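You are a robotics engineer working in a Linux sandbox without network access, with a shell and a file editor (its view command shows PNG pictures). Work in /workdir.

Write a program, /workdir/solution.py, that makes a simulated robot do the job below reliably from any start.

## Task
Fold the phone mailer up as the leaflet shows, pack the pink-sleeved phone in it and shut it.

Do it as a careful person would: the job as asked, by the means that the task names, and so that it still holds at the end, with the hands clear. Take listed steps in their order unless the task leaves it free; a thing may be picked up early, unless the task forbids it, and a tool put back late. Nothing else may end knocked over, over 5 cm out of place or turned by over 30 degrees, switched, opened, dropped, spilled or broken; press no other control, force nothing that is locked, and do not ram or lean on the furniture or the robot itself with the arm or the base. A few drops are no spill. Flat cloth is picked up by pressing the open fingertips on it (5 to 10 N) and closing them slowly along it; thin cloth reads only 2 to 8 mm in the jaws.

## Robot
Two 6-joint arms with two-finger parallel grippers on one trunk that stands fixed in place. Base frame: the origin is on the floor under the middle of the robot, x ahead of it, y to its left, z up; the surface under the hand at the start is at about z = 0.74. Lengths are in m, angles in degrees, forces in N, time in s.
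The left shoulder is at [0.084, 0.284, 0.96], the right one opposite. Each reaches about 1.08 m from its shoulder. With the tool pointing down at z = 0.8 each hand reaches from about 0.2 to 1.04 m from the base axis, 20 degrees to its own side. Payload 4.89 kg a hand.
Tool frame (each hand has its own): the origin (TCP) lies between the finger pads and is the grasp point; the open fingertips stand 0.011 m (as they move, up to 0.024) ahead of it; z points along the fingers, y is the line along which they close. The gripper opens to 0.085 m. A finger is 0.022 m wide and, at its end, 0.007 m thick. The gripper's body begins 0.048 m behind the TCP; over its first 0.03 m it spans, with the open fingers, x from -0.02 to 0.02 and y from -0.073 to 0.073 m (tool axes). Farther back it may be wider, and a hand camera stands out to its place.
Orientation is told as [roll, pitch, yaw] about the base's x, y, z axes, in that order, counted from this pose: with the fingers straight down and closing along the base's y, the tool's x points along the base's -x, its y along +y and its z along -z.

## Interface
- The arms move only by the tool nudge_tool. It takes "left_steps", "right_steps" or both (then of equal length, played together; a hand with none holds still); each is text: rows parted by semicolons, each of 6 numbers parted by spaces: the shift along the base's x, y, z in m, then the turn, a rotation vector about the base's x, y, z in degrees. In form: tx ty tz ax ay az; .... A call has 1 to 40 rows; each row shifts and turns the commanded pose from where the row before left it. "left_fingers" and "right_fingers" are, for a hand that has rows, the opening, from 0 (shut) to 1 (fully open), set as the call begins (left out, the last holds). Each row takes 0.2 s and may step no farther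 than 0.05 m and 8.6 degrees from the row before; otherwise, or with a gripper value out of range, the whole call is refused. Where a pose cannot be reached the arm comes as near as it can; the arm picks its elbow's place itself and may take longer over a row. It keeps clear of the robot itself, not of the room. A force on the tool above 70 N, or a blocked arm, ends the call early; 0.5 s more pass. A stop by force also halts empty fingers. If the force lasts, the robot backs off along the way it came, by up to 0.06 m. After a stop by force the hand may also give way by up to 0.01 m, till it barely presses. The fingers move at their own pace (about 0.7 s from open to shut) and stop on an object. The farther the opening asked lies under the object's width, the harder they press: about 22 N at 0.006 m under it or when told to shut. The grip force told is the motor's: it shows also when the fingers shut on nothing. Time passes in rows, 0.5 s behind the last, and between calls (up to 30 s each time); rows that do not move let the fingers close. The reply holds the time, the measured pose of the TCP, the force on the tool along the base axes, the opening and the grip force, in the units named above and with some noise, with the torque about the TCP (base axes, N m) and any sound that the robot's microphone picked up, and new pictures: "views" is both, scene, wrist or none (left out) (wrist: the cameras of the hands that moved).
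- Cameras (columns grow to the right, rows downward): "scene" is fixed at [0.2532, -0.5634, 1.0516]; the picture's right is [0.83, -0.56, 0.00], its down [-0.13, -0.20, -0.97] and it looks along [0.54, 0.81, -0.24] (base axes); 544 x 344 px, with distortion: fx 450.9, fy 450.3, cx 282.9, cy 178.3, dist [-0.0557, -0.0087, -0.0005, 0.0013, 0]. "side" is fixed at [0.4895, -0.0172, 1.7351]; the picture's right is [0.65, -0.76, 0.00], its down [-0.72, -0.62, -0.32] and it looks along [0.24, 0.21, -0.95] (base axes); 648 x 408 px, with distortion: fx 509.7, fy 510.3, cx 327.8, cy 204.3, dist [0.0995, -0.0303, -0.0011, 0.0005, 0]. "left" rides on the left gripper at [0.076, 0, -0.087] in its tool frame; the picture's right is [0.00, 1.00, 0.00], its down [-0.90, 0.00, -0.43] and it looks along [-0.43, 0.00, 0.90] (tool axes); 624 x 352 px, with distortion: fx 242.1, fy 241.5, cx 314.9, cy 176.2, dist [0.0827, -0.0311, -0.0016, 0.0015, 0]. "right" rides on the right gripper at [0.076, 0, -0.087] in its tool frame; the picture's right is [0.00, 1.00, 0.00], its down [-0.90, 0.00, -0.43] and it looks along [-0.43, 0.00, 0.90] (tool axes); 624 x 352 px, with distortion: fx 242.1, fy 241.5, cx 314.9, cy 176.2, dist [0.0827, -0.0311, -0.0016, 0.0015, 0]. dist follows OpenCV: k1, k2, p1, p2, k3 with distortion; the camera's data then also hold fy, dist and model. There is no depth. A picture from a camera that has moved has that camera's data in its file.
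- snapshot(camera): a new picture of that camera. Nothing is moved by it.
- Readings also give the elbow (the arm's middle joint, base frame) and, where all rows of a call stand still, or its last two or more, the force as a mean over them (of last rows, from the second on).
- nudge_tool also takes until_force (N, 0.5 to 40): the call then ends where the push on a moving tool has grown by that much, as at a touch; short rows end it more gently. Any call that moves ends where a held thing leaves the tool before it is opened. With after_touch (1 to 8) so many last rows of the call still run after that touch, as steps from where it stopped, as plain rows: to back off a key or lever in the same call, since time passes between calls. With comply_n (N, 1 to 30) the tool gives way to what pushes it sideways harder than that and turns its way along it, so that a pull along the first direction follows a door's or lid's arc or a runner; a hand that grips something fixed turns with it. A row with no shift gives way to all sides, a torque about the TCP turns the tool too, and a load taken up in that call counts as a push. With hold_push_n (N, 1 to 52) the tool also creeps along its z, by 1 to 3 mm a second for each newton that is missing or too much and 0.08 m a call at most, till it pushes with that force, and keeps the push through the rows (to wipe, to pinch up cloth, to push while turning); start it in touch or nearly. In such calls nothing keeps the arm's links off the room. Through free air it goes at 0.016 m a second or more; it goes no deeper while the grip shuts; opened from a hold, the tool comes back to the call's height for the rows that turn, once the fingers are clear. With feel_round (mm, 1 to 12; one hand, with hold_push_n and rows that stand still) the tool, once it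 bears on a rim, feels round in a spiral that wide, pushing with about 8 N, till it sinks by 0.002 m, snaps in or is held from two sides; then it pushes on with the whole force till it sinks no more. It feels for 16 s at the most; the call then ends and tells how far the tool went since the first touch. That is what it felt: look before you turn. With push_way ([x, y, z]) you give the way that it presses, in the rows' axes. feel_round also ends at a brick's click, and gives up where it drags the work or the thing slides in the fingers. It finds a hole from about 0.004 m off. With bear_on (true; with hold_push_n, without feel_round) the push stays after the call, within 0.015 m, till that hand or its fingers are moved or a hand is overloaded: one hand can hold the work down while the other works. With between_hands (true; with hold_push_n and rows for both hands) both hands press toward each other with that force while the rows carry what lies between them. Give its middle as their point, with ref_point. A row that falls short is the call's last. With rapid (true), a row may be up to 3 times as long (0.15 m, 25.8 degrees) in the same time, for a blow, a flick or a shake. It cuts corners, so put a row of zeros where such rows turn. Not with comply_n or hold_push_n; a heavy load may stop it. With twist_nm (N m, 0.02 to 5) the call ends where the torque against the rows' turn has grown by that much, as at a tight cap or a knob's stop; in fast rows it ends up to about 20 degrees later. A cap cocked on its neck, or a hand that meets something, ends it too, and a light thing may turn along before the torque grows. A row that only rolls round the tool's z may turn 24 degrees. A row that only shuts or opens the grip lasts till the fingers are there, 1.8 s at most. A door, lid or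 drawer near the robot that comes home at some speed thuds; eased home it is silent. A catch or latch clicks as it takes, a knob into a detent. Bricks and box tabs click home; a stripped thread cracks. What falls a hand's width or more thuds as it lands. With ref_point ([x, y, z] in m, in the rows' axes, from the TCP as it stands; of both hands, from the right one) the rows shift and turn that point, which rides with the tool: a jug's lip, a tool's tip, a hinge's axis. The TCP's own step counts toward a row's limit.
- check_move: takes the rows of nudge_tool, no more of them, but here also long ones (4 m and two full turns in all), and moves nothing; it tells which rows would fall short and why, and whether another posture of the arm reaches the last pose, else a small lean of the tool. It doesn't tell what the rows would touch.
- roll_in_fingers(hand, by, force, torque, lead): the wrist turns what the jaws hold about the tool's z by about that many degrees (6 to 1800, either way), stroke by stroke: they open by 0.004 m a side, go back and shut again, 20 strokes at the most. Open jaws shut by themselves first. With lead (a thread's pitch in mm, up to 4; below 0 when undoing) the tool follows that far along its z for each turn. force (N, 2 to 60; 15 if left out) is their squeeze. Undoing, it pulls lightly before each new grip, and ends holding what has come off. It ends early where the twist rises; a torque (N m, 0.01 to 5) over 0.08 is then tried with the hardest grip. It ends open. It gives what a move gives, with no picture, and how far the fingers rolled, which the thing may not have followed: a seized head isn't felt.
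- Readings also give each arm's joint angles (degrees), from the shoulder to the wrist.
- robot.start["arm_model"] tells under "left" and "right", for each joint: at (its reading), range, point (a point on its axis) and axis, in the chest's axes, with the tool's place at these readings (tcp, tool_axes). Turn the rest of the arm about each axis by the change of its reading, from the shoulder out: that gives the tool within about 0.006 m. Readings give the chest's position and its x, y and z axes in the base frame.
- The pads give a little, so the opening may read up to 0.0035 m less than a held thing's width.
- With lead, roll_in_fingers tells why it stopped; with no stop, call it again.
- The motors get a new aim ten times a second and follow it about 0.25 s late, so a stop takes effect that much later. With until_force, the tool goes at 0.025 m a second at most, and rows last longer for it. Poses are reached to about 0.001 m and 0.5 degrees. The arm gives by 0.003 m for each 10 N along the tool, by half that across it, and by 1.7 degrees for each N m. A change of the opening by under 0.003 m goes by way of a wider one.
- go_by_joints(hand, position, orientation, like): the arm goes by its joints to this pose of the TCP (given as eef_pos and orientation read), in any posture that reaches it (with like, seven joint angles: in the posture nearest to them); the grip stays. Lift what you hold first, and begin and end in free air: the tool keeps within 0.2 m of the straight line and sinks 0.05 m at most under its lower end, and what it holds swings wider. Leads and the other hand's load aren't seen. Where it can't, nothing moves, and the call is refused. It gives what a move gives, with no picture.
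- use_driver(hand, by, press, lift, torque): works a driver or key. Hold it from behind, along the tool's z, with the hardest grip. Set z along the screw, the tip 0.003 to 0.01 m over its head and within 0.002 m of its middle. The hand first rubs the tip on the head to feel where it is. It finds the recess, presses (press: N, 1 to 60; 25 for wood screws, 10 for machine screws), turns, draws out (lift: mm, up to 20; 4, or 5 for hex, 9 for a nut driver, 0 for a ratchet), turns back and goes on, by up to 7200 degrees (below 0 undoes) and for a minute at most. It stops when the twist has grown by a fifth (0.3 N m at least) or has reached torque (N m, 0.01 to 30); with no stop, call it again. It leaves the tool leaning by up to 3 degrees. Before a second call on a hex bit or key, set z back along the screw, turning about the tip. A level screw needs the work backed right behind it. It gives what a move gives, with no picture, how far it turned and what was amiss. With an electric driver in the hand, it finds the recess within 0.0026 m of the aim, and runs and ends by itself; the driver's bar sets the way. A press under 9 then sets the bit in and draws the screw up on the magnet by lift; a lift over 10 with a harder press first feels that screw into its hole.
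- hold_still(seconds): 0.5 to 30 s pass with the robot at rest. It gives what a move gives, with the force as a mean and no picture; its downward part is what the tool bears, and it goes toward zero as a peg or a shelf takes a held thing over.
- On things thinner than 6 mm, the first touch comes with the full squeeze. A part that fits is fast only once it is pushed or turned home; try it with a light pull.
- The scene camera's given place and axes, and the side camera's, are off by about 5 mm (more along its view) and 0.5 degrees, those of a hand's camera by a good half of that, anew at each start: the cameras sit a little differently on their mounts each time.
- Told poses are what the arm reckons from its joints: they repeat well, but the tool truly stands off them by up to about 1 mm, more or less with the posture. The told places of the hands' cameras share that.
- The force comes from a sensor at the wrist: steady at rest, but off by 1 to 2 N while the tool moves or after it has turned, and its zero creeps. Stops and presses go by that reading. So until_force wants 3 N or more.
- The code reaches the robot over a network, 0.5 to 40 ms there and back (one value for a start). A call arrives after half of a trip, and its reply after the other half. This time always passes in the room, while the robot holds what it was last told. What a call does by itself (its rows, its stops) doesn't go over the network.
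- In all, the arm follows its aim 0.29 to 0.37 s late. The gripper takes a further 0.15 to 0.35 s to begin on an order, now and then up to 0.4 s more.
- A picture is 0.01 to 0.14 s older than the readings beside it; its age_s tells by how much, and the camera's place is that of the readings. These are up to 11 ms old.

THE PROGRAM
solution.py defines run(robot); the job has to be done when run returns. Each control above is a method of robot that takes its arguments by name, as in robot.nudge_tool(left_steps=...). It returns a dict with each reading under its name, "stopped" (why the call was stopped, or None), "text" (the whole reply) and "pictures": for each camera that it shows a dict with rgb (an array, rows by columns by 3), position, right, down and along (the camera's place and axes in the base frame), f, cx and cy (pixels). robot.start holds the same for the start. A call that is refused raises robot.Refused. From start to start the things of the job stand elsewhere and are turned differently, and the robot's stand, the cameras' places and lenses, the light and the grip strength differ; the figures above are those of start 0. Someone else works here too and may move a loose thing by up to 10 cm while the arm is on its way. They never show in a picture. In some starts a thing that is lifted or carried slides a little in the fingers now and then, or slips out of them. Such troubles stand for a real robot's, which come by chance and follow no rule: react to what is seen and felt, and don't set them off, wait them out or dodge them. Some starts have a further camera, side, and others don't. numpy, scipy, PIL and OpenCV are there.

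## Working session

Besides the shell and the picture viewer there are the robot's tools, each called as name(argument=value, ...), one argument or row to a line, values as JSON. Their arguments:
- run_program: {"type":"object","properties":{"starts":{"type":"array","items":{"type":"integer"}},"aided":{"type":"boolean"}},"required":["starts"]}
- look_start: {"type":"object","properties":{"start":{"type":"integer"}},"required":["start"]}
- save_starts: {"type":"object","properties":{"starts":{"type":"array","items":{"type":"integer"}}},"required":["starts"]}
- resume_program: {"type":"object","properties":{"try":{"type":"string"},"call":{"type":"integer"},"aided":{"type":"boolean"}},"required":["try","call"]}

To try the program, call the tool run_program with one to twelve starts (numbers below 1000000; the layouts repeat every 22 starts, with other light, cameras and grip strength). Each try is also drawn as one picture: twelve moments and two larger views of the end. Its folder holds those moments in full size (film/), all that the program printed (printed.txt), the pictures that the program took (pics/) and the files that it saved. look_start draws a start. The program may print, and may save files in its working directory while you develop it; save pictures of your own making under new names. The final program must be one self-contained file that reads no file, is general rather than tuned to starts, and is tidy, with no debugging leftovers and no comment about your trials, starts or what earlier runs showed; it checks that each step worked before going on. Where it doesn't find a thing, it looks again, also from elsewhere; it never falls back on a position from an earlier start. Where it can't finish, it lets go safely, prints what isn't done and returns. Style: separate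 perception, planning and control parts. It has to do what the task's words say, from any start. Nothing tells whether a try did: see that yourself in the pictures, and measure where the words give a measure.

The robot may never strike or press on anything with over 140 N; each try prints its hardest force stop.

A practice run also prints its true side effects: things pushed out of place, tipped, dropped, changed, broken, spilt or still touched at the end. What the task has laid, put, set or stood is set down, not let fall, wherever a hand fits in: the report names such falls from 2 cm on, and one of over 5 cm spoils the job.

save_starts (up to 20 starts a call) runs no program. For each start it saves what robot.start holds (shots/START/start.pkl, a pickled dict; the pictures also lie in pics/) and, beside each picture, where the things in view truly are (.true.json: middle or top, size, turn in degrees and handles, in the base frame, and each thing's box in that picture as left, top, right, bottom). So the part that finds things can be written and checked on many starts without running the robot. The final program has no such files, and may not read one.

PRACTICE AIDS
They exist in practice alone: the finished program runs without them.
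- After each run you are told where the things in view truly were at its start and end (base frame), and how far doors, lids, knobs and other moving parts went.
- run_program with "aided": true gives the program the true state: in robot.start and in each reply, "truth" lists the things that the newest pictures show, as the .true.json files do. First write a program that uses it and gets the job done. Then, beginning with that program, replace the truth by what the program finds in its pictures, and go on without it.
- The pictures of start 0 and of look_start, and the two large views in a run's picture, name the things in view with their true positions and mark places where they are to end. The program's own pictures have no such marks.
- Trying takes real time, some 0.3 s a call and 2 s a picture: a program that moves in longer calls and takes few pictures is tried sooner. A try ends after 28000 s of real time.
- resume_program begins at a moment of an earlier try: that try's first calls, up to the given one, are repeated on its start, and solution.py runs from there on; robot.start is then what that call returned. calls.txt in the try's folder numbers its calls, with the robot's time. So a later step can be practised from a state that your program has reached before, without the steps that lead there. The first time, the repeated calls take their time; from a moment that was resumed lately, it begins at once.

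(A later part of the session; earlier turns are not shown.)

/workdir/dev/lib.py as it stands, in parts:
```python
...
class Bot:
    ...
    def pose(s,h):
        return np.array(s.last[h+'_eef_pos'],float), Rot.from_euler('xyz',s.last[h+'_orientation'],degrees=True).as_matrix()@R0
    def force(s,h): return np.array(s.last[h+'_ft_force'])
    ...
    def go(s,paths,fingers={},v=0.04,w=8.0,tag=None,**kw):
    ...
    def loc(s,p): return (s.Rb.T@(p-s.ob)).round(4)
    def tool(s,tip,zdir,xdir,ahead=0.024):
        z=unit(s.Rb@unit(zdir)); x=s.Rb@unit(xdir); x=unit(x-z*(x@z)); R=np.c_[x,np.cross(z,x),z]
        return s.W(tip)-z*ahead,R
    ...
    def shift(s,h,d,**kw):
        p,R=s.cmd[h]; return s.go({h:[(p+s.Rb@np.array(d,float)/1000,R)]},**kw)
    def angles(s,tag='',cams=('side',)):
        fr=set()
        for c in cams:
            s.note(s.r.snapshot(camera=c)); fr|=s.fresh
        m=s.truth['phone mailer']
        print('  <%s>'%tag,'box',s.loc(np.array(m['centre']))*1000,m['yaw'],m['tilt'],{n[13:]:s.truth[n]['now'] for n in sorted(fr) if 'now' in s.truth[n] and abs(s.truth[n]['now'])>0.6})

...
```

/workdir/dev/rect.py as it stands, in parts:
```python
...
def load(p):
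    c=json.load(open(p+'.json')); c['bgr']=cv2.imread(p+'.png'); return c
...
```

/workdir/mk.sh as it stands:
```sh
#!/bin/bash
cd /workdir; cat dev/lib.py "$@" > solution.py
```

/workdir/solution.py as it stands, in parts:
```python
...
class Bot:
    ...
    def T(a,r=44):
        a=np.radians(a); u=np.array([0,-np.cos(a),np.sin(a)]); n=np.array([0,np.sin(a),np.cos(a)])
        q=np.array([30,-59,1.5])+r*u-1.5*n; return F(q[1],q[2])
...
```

View /workdir/tmp/c.png

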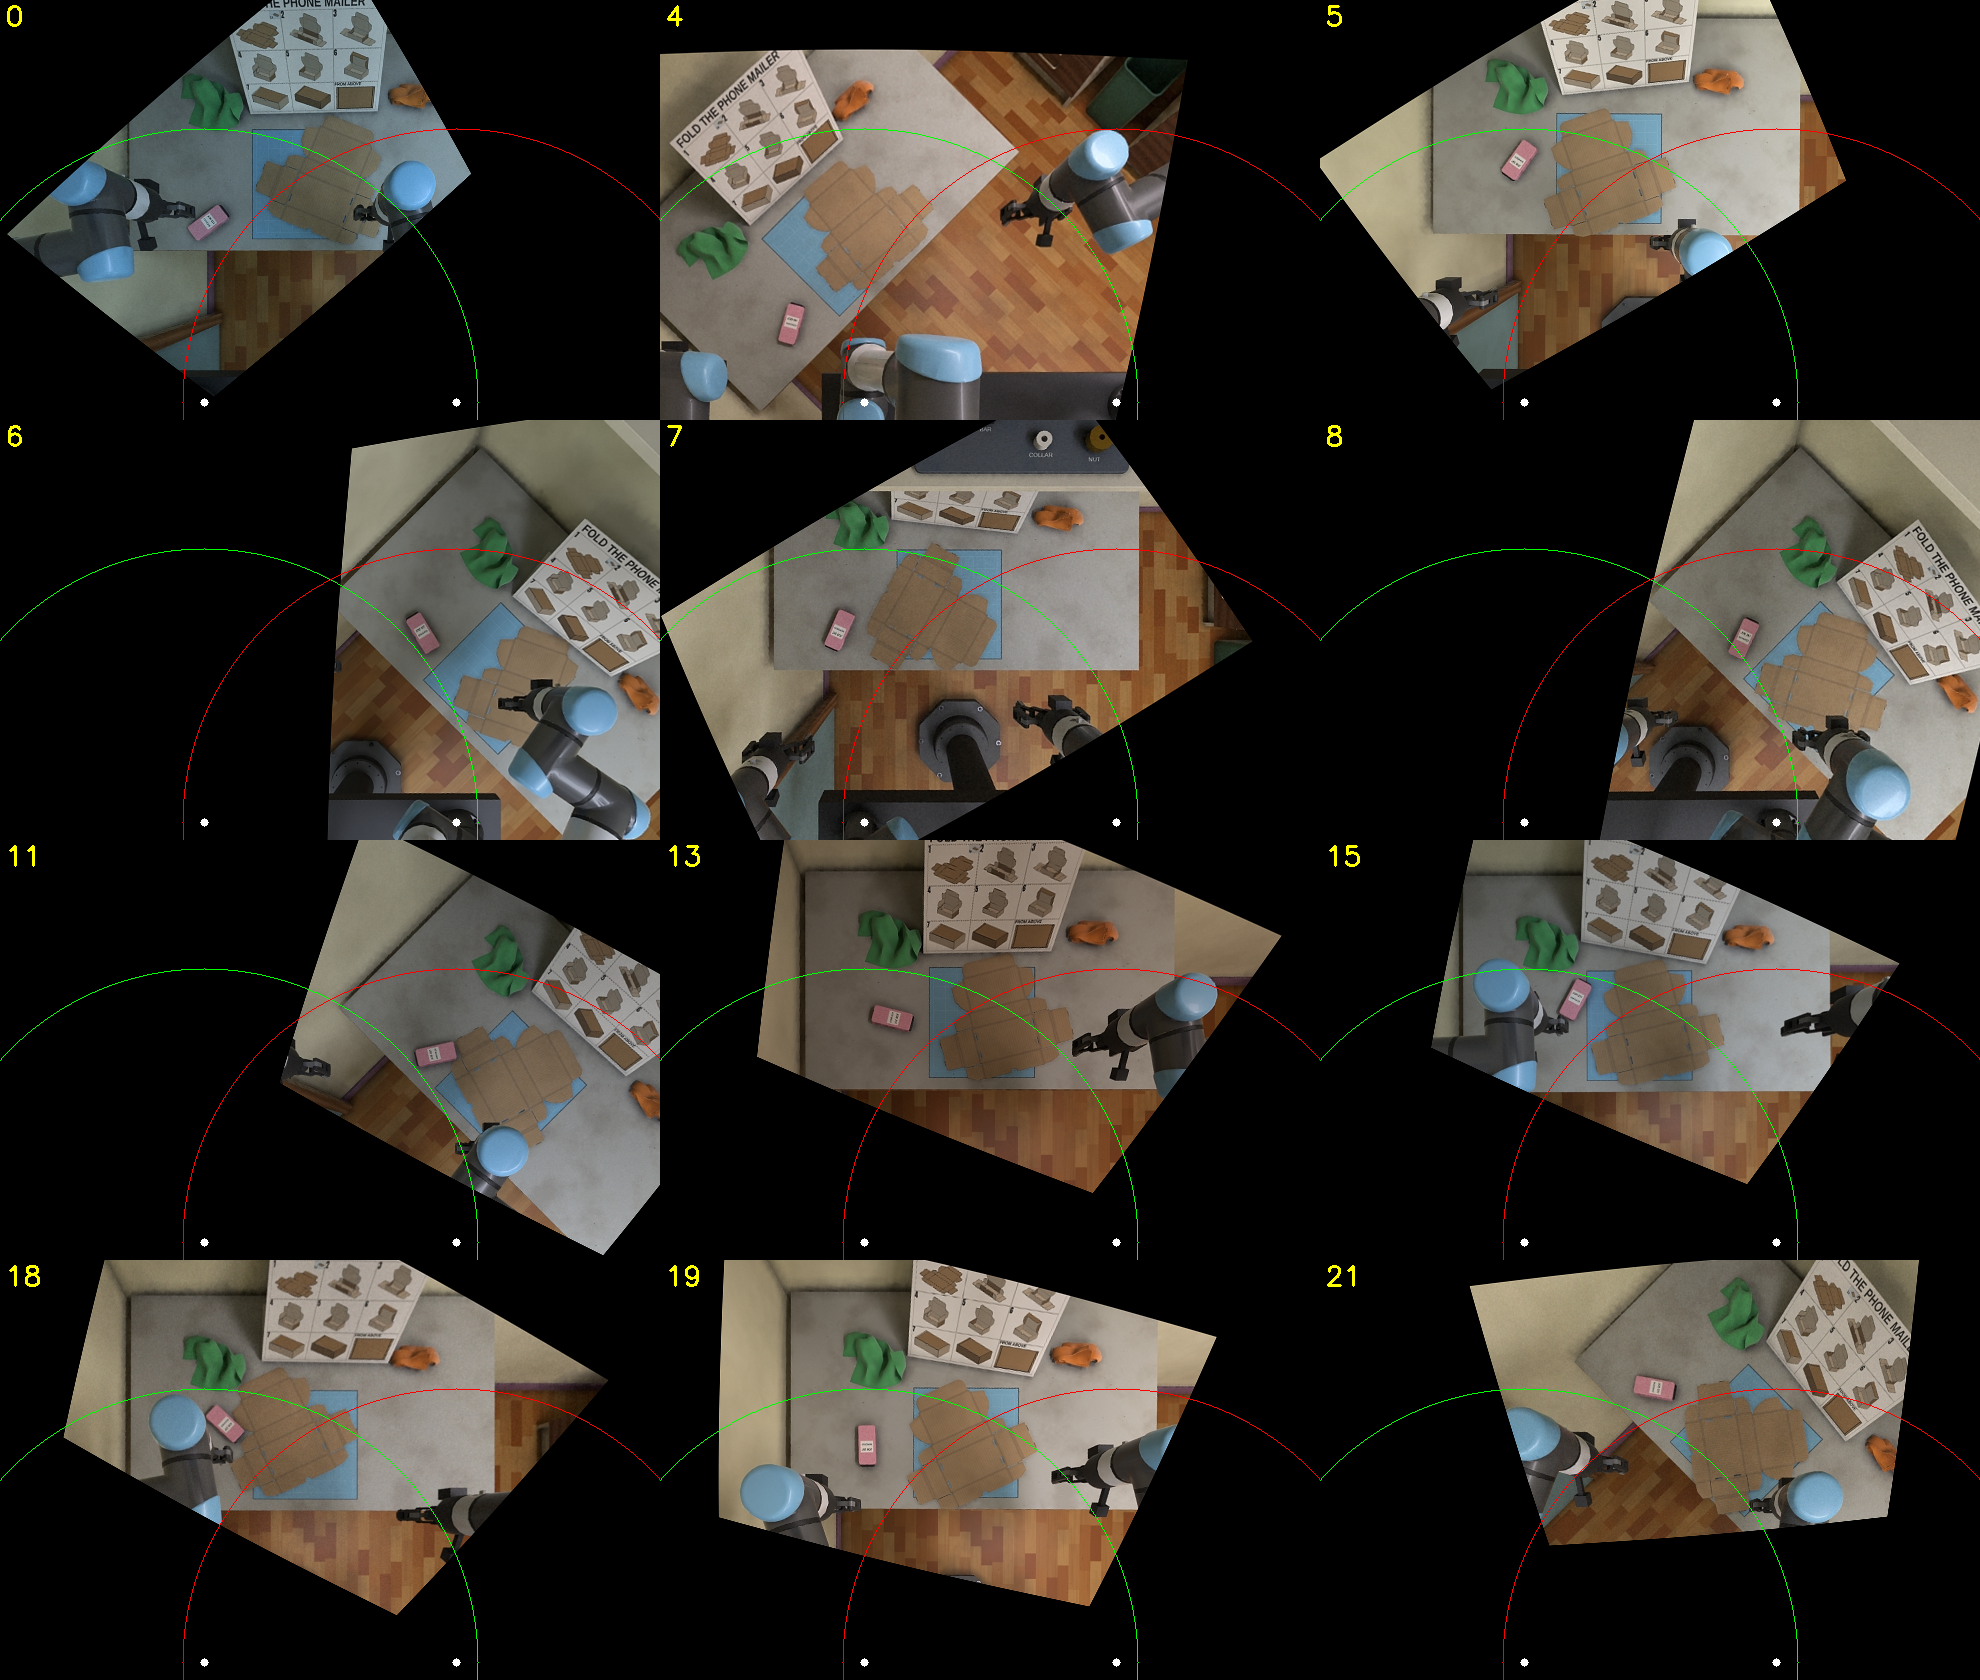

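```bash
cd /workdir
cat > dev/e2.py <<'E'
def main(b):
    def F(y,z,t=0,side='x'):
        t=np.radians(t); zd=np.array([0,np.sin(t),-np.cos(t)]); back=np.array([0,-np.cos(t),-np.sin(t)]); h=11 if side=='x' else 7
        lift=max(0,2*h*np.sin(t))
        return b.tool(np.array([30,y,z+lift])+h*back,zd,back if side=='x' else [1,0,0])
    Lr=lambda y,z:b.tool([10,y,z],[0.6,0,-1],[-1,0,0])
    b.go({'left':[Lr(5,150),Lr(5,20)],'right':[F(-120,150),F(-120,10)]},{'left':0,'right':0})
    b.go({'left':[Lr(5,-10)]},v=0.003,until_force=4)
    b.shift('left',[0,-5,-14],tag='press')
    for side,t,sq,v in [('x',0,5,8),('x',0,5,8),('x',0,5,8),('x',0,5,2),('x',0,5,2),('x',0,3,2),('x',3,5,8),('x',3,5,2),('x',3,3,2),('x',-4,5,2),('x',-4,3,2),('y',0,5,2),('y',0,3,2),('y',4,5,2),('y',4,3,2),('y',-4,5,2)]:
        b.go({'right':[F(-122,8,t,side),F(-117,-0.3,t,side)]})
        b.go({'right':[F(-105,-0.3,t,side)]},v=0.002,until_force=3)
        y0=b.loc(b.cmd['right'][0])[1]*1000-b.loc(F(0,0,t,side)[0])[1]*1000
        b.go({'right':[F(y0+sq,-0.3,t,side)]},v=0.003); f0=b.Rb.T@b.force('right'); z0=b.loc(b.pose('right')[0])[2]*1000-b.loc(F(0,0,t,side)[0])[2]*1000
        b.go({'right':[F(y0+sq+0.2,4,t,side),F(y0+sq+0.9,9,t,side)] if v<5 else [F(y0+sq+0.9,9,t,side)]},v=v/1000*1.2); f1=b.Rb.T@b.force('right')
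        print(side,t,sq,v,'edge %.1f z %.1f'%(y0,z0),f0.round(1),'->',f1.round(1),'holder',(b.Rb.T@b.force('left')).round(1))
        b.go({'right':[F(-122,9,t,side)]})
    b.angles('end',('right',))
E
./mk.sh dev/e2.py
```

```text
(no output)
```

run_program(
  starts=[9],
  aided=true,
)

```text
start 9: the program ran to its end; ended at 34 s after 29 calls; force stops 1, the hardest at 70 N; side effects: post mailer is still touched; picture: runs/016_start9/film.png
truly, at the start (base frame, m): phone mailer middle [0.719, 0.025, 0.741], turned -92.0 degrees; pink-sleeved phone middle [0.719, 0.349, 0.75], turned 103.0 degrees; phone mailer inside top [0.723, 0.025, 0.743], turned -92.0 degrees; phone mailer right front ear middle [0.63, -0.097, 0.741], turned to -0.0 degrees (shut 90.0, open 0.0); phone mailer front wall middle [0.634, 0.029, 0.741], turned to 0.0 degrees (shut 90.0, open 0.0); phone mailer right outer wall middle [0.714, -0.105, 0.741], turned to -0.0 degrees (shut 90.0, open 0.0); phone mailer right wall top middle [0.712, -0.134, 0.741], turned to 0.0 degrees (shut 90.0, open 0.0); phone mailer right inner wall middle [0.711, -0.164, 0.741], turned to 0.0 degrees (shut 90.0, open 0.0); phone mailer right back ear middle [0.798, -0.104, 0.741], turned to 0.0 degrees (shut 90.0, open 0.0); phone mailer left front ear middle [0.64, 0.155, 0.741], turned to -0.0 degrees (shut 90.0, open 0.0); phone mailer left inner wall middle [0.727, 0.214, 0.741], turned to 0.0 degrees (shut 90.0, open 0.0); phone mailer back wall middle [0.805, 0.022, 0.741], turned to -0.0 degrees (shut 90.0, open 0.0); phone mailer left wall top middle [0.726, 0.185, 0.741], turned to 0.0 degrees (shut 90.0, open 0.0); phone mailer left outer wall middle [0.725,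 0.155, 0.741], turned to -0.0 degrees (shut 90.0, open 0.0); phone mailer right lid wing middle [0.885, -0.093, 0.741], turned to 0.0 degrees (shut 90.0, open 0.0); phone mailer left back ear middle [0.809, 0.147, 0.741], turned to 0.0 degrees (shut 90.0, open 0.0)
truly, at the end (base frame, m): phone mailer middle [0.723, 0.025, 0.741], turned -92.0 degrees; pink-sleeved phone middle [0.719, 0.349, 0.75], turned 103.0 degrees; phone mailer inside top [0.727, 0.025, 0.743], turned -92.0 degrees; phone mailer front wall middle [0.637, 0.028, 0.742], turned to 0.8 degrees (shut 90.0, open 0.0); phone mailer back wall middle [0.808, 0.022, 0.741], turned to -0.0 degrees (shut 90.0, open 0.0); phone mailer right front ear middle [0.634, -0.098, 0.742], turned to 0.0 degrees (shut 90.0, open 0.0); phone mailer left outer wall middle [0.727, 0.155, 0.742], turned to 0.0 degrees (shut 90.0, open 0.0); phone mailer right outer wall middle [0.718, -0.105, 0.742], turned to 0.0 degrees (shut 90.0, open 0.0); phone mailer left back ear middle [0.811, 0.148, 0.742], turned to 0.0 degrees (shut 90.0, open 0.0); phone mailer left front ear middle [0.643, 0.153, 0.742], turned to 0.0 degrees (shut 90.0, open 0.0); phone mailer right back ear middle [0.803, -0.104, 0.742], turned to 0.0 degrees (shut 90.0, open 0.0); phone mailer left wall top middle [0.728, 0.185, 0.742], turned to -0.0 degrees (shut 90.0, open 0.0); phone mailer right wall top middle [0.717, -0.135, 0.742], turned to -0.0 degrees (shut 90.0, open 0.0); phone mailer lid middle [0.892, 0.019, 0.741], turned to -0.0 degrees (shut 90.0, open 0.0); phone mailer left inner wall middle [0.729, 0.214, 0.742], turned to -0.0 degrees (shut 90.0, open 0.0); phone mailer right inner wall middle [0.716, -0.164, 0.742], turned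 to -0.0 degrees (shut 90.0, open 0.0)
truly, parts that move: phone mailer right front ear turns from 90 (shut) to 0 (open) degrees: -0 at the start, -0 to -0 on the way, 0 at the end; phone mailer front wall turns from 90 (shut) to 0 (open) degrees: 0 at the start, 0 to 0.9 on the way, 0.8 at the end; phone mailer right outer wall turns from 90 (shut) to 0 (open) degrees: -0 at the start, -0 to -0 on the way, 0 at the end; phone mailer right wall top turns from 90 (shut) to 0 (open) degrees: 0 at the start, 0 to 0 on the way, -0 at the end; phone mailer right inner wall turns from 90 (shut) to 0 (open) degrees: 0 at the start, 0 to 0 on the way, -0 at the end; phone mailer right back ear turns from 90 (shut) to 0 (open) degrees: 0 at the start, 0 to 0 on the way, 0 at the end; phone mailer left front ear turns from 90 (shut) to 0 (open) degrees: -0 at the start, -0 to -0 on the way, 0 at the end; phone mailer left inner wall turns from 90 (shut) to 0 (open) degrees: 0 at the start, 0 to 0 on the way, -0 at the end
[press] t=6.5 l tip=10.0 4.8 8.2 err=-0.4 4.5 13.3 F=1.4 6.7 25.2 o=0.0
x 0 5 8 edge -116.9 z 0.1 [-1.3 -2.   2. ] -> [ 0.  -0.4 -0.8] holder [0.2 0.3 1.5]
x 0 5 8 edge -112.9 z 0.0 [ 0.3 -1.6  2.9] -> [ 0.3  0.5 -0.3] holder [-0.4  0.3  0.7]
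x 0 5 8 edge -115.9 z 0.3 [-0.7 -3.1  4.7] -> [-0.1  0.2 -0.5] holder [ 0.3  0.  -0.1]
x 0 5 2 edge -115.7 z 0.0 [ 1.  -3.1  5.3] -> [-0.1  0.5  0.1] holder [ 0.  -0.6 -0.4]
x 0 5 2 edge -116.4 z 0.0 [ 0.4 -3.1  5.9] -> [-0.3  0.4 -0.2] holder [-0.4 -0.1 -0.3]
   !! ['stopped in row 2 (right hand): the force on the tool passed its limit at 70 N (the readings are from after the stop); the commanded pose is now the measured one']
stopped early
```

```bash
cd /workdir; ls; cat dev/lib.py; cat dev/e2.py; cat mk.sh; ls runs
```

```text
dev
mk.sh
pics
runs
shots
solution.py
start0
tmp
import numpy as np, cv2, json, time
from scipy.spatial.transform import Rotation as Rot
np.set_printoptions(precision=4, suppress=True, linewidth=200)
R0=np.diag([-1.,1,-1])
Z=np.array([0,0,1.])
def rv(v): return Rot.from_rotvec(np.radians(np.array(v,float))).as_matrix()
def unit(v): v=np.array(v,float); return v/np.linalg.norm(v)
class Stop(Exception): pass
class Bot:
    def __init__(s,robot):
        s.r=robot; s.last=robot.start; s.cmd={}; s.truth={}
        for h in('left','right'): s.cmd[h]=s.pose(h)
        s.note(robot.start)
    def note(s,rep):
        if 'left_eef_pos' in rep: s.last=rep
        tr=rep.get('truth')
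        if tr:
            tr=tr['things'] if isinstance(tr,dict) and 'things' in tr else tr
            if isinstance(tr,dict):
                L=[]
                for v in tr.values(): L+= v['things'] if isinstance(v,dict) else v
                tr=L
            s.fresh=set()
            for t in tr: s.truth[t['name']]=t; s.fresh.add(t['name'])
        return rep
    def pose(s,h):
        return np.array(s.last[h+'_eef_pos'],float), Rot.from_euler('xyz',s.last[h+'_orientation'],degrees=True).as_matrix()@R0
    def force(s,h): return np.array(s.last[h+'_ft_force'])
    def rows(s,start,path,v=0.04,w=8.0):
        p,R=start; out=[]
        for q,Q in path:
            d=q-p; r=np.degrees(Rot.from_matrix(Q@R.T).as_rotvec())
            n=int(max(1,np.ceil(np.linalg.norm(d)/v-1e-6),np.ceil(np.linalg.norm(r)/w-1e-6)))
            out+=[np.r_[d/n,r/n]]*n; p,R=q,Q
        return out
    def go(s,paths,fingers={},v=0.04,w=8.0,tag=None,**kw):
        rows={h:s.rows(s.cmd[h],p,v,w) for h,p in paths.items()}
        n=max(len(r) for r in rows.values())
        for h in rows: rows[h]+= [np.zeros(6)]*(n-len(rows[h]))
        for i in range(0,n,40):
            a={h+'_steps':';'.join(' '.join('%.5f'%x for x in r) for r in rows[h][i:i+40]) for h in rows}
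            if i==0:
                for h,f in fingers.items(): a[h+'_fingers']=f
            rep=s.note(s.r.nudge_tool(**a,**kw))
            extra=[l for l in rep['text'].split('\n') if not l.startswith(('time_s','left_','right_','chest','left joints','right joints'))]
            extra=[l for l in extra if 'changed by as much' not in l and 'stops so far' not in l]
            if extra: print('   !!',extra)
            if rep['stopped'] and 'passed its limit' in rep['stopped']: raise Stop()
            if rep['stopped']: break
        for h in paths:
            s.cmd[h]=paths[h][-1] if not rep['stopped'] and 'hold_push_n' not in kw else s.pose(h)
            if not rep['stopped'] and np.linalg.norm(s.pose(h)[0]-s.cmd[h][0])>0.012+0.0007*np.linalg.norm(s.force(h)):
                print('SHORT',tag,h,s.loc(s.pose(h)[0]),s.loc(s.cmd[h][0])); raise Stop()
        if tag:
            for h in paths:
                p,R=s.pose(h); ah=0.024 if rep[h+'_opening']<0.03 else 0.011
                f=lambda v:' '.join('%.1f'%x for x in v)
                print(f"[{tag}] t={rep['time_s']} {h[0]} tip={f(s.loc(p+R[:,2]*ah)*1000)} err={f(s.Rb.T@(p-paths[h][-1][0])*1000)} F={f(s.Rb.T@s.force(h))} o={rep[h+'_opening']}"+(' STOP' if rep['stopped'] else ''))
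        return rep
    def frame(s):
        m=s.truth['phone mailer']; s.Rb=rv([0,0,m['yaw']]); s.ob=np.array([m['centre'][0],m['centre'][1],0.740])
    def W(s,p): return s.ob+s.Rb@(np.array(p,float)/1000)
    def loc(s,p): return (s.Rb.T@(p-s.ob)).round(4)
    def tool(s,tip,zdir,xdir,ahead=0.024):
        z=unit(s.Rb@unit(zdir)); x=s.Rb@unit(xdir); x=unit(x-z*(x@z)); R=np.c_[x,np.cross(z,x),z]
        return s.W(tip)-z*ahead,R
    def still(s,h,tag,n=3): return s.go({h:[s.cmd[h]]*n},tag=tag)
    def shift(s,h,d,**kw):
        p,R=s.cmd[h]; return s.go({h:[(p+s.Rb@np.array(d,float)/1000,R)]},**kw)
    def angles(s,tag='',cams=('side',)):
        fr=set()
        for c in cams:
            s.note(s.r.snapshot(camera=c)); fr|=s.fresh
        m=s.truth['phone mailer']
        print('  <%s>'%tag,'box',s.loc(np.array(m['centre']))*1000,m['yaw'],m['tilt'],{n[13:]:s.truth[n]['now'] for n in sorted(fr) if 'now' in s.truth[n] and abs(s.truth[n]['now'])>0.6})

def run(robot):
    b=Bot(robot); b.frame()
    try: main(b)
    except Stop: print('stopped early')
def main(b):
    def F(y,z,t=0,side='x'):
        t=np.radians(t); zd=np.array([0,np.sin(t),-np.cos(t)]); back=np.array([0,-np.cos(t),-np.sin(t)]); h=11 if side=='x' else 7
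        lift=max(0,2*h*np.sin(t))
        return b.tool(np.array([30,y,z+lift])+h*back,zd,back if side=='x' else [1,0,0])
    Lr=lambda y,z:b.tool([10,y,z],[0.6,0,-1],[-1,0,0])
    b.go({'left':[Lr(5,150),Lr(5,20)],'right':[F(-120,150),F(-120,10)]},{'left':0,'right':0})
    b.go({'left':[Lr(5,-10)]},v=0.003,until_force=4)
    b.shift('left',[0,-5,-14],tag='press')
    for side,t,sq,v in [('x',0,5,8),('x',0,5,8),('x',0,5,8),('x',0,5,2),('x',0,5,2),('x',0,3,2),('x',3,5,8),('x',3,5,2),('x',3,3,2),('x',-4,5,2),('x',-4,3,2),('y',0,5,2),('y',0,3,2),('y',4,5,2),('y',4,3,2),('y',-4,5,2)]:
        b.go({'right':[F(-122,8,t,side),F(-117,-0.3,t,side)]})
        b.go({'right':[F(-105,-0.3,t,side)]},v=0.002,until_force=3)
        y0=b.loc(b.cmd['right'][0])[1]*1000-b.loc(F(0,0,t,side)[0])[1]*1000
        b.go({'right':[F(y0+sq,-0.3,t,side)]},v=0.003); f0=b.Rb.T@b.force('right'); z0=b.loc(b.pose('right')[0])[2]*1000-b.loc(F(0,0,t,side)[0])[2]*1000
        b.go({'right':[F(y0+sq+0.2,4,t,side),F(y0+sq+0.9,9,t,side)] if v<5 else [F(y0+sq+0.9,9,t,side)]},v=v/1000*1.2); f1=b.Rb.T@b.force('right')
        print(side,t,sq,v,'edge %.1f z %.1f'%(y0,z0),f0.round(1),'->',f1.round(1),'holder',(b.Rb.T@b.force('left')).round(1))
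        b.go({'right':[F(-122,9,t,side)]})
    b.angles('end',('right',))
#!/bin/bash
cd /workdir; cat dev/lib.py "$@" > solution.py
003_start9
004_start9
005_start9
006_start9
007_start9
008_start9
009_start9
010_start9
011_start9
012_start9
013_start9
014_start9
015_start9
016_start9
```

View /workdir/start0/pics/000_scene.png

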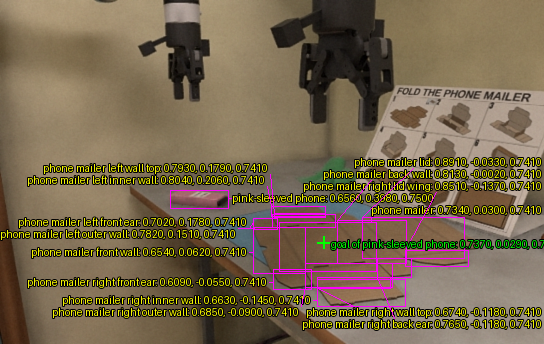

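View /workdir/tmp/avg.png

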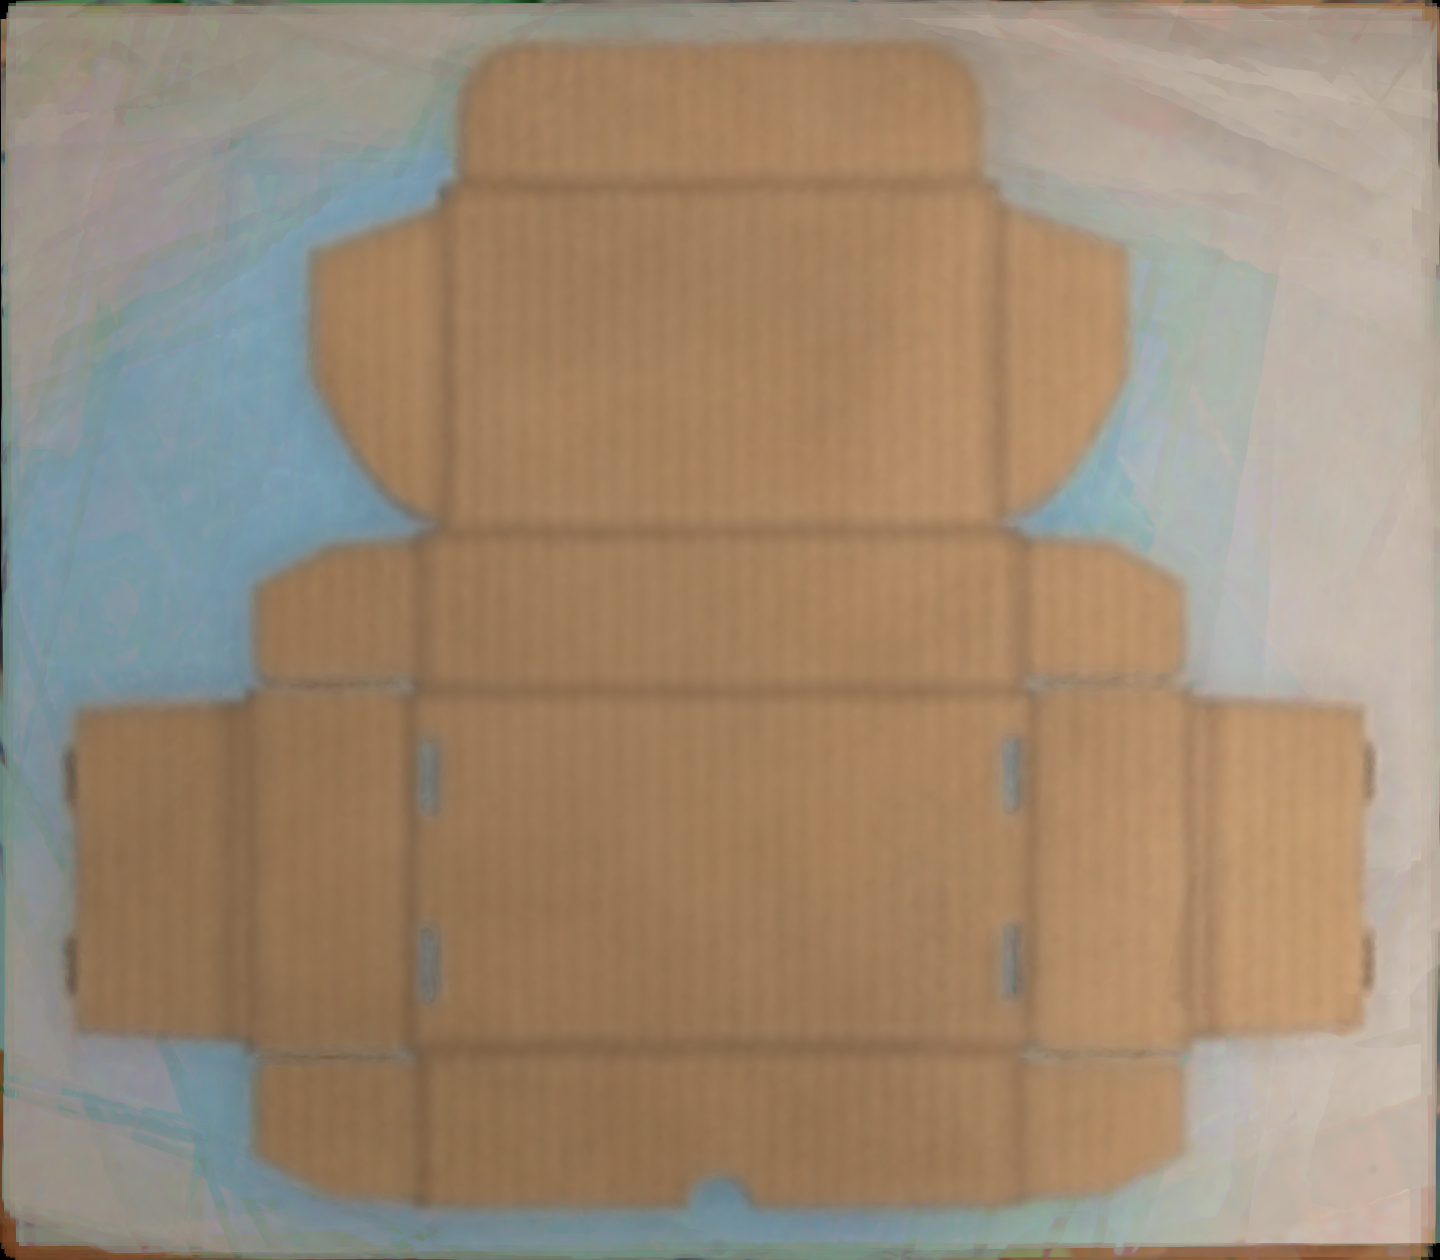

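```bash
cd /workdir; ls tmp dev pics | head -80; cat shots/9/pics/000_side.true.json | python3 -c "
import json,sys
d=json.load(sys.stdin)
print(type(d), d.keys() if isinstance(d,dict) else len(d))
L=d['things'] if isinstance(d,dict) else d
for t in L: print({k:v for k,v in t.items() if k!='box'})
"
```

```text
dev:
e1.py
e2.py
lib.py
rect.py

pics:

tmp:
a.png
avg.png
b.png
c.png
t.py
<class 'dict'> dict_keys(['time_s', 'things'])
{'name': 'phone mailer', 'centre': [0.719, 0.025, 0.741], 'size': [0.206, 0.118, 0.003], 'yaw': -92.0, 'tilt': 0, 'foot_top_z': [0.74, 0.743]}
{'name': 'pink-sleeved phone', 'centre': [0.719, 0.349, 0.75], 'size': [0.056, 0.134, 0.021], 'yaw': 103.0, 'tilt': 0, 'foot_top_z': [0.74, 0.761]}
{'name': 'phone mailer inside', 'top': [0.723, 0.025, 0.743], 'size': [0.162, 0.091], 'yaw': -92.0}
{'name': 'phone mailer right front ear', 'centre': [0.63, -0.097, 0.741], 'handles': [[0.633, -0.118, 0.741]], 'moves': 'turns', 'axis': [-1.0, 0.04, 0.0], 'pivot': [0.629, -0.071, 0.741], 'now': -0.0, 'shut_open': [90.0, 0.0]}
{'name': 'phone mailer front wall', 'centre': [0.634, 0.029, 0.741], 'moves': 'turns', 'axis': [0.04, 1.0, 0.0], 'pivot': [0.66, 0.028, 0.741], 'now': 0.0, 'shut_open': [90.0, 0.0]}
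{'name': 'phone mailer right outer wall', 'centre': [0.714, -0.105, 0.741], 'moves': 'turns', 'axis': [-1.0, 0.04, 0.0], 'pivot': [0.715, -0.078, 0.741], 'now': -0.0, 'shut_open': [90.0, 0.0]}
{'name': 'phone mailer right wall top', 'centre': [0.712, -0.134, 0.741], 'moves': 'turns', 'axis': [-1.0, 0.04, 0.0], 'pivot': [0.713, -0.131, 0.741], 'now': 0.0, 'shut_open': [90.0, 0.0]}
{'name': 'phone mailer right inner wall', 'centre': [0.711, -0.164, 0.741], 'handles': [[0.71, -0.182, 0.741]], 'moves': 'turns', 'axis': [-1.0, 0.04, 0.0], 'pivot': [0.712, -0.138, 0.741], 'now': 0.0, 'shut_open': [90.0, 0.0]}
{'name': 'phone mailer right back ear', 'centre': [0.798, -0.104, 0.741], 'handles': [[0.793, -0.125, 0.741]], 'moves': 'turns', 'axis': [-1.0, 0.04, 0.0], 'pivot': [0.801, -0.078, 0.741], 'now': 0.0, 'shut_open': [90.0, 0.0]}
{'name': 'phone mailer left front ear', 'centre': [0.64, 0.155, 0.741], 'handles': [[0.645, 0.175, 0.741]], 'moves': 'turns', 'axis': [1.0, -0.04, 0.0], 'pivot': [0.637, 0.129, 0.741], 'now': -0.0, 'shut_open': [90.0, 0.0]}
{'name': 'phone mailer left inner wall', 'centre': [0.727, 0.214, 0.741], 'handles': [[0.728, 0.232, 0.741]], 'moves': 'turns', 'axis': [1.0, -0.04, 0.0], 'pivot': [0.726, 0.188, 0.741], 'now': 0.0, 'shut_open': [90.0, 0.0]}
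{'name': 'phone mailer back wall', 'centre': [0.805, 0.022, 0.741], 'moves': 'turns', 'axis': [-0.04, -1.0, 0.0], 'pivot': [0.778, 0.023, 0.741], 'now': -0.0, 'shut_open': [90.0, 0.0]}
{'name': 'phone mailer left wall top', 'centre': [0.726, 0.185, 0.741], 'moves': 'turns', 'axis': [1.0, -0.04, 0.0], 'pivot': [0.726, 0.181, 0.741], 'now': 0.0, 'shut_open': [90.0, 0.0]}
{'name': 'phone mailer left outer wall', 'centre': [0.725, 0.155, 0.741], 'moves': 'turns', 'axis': [1.0, -0.04, 0.0], 'pivot': [0.724, 0.128, 0.741], 'now': -0.0, 'shut_open': [90.0, 0.0]}
{'name': 'phone mailer right lid wing', 'centre': [0.885, -0.093, 0.741], 'handles': [[0.898, -0.11, 0.741]], 'moves': 'turns', 'axis': [-1.0, 0.04, 0.0], 'pivot': [0.883, -0.074, 0.741], 'now': 0.0, 'shut_open': [90.0, 0.0]}
{'name': 'phone mailer left back ear', 'centre': [0.809, 0.147, 0.741], 'handles': [[0.806, 0.169, 0.741]], 'moves': 'turns', 'axis': [1.0, -0.04, 0.0], 'pivot': [0.81, 0.121, 0.741], 'now': 0.0, 'shut_open': [90.0, 0.0]}
```

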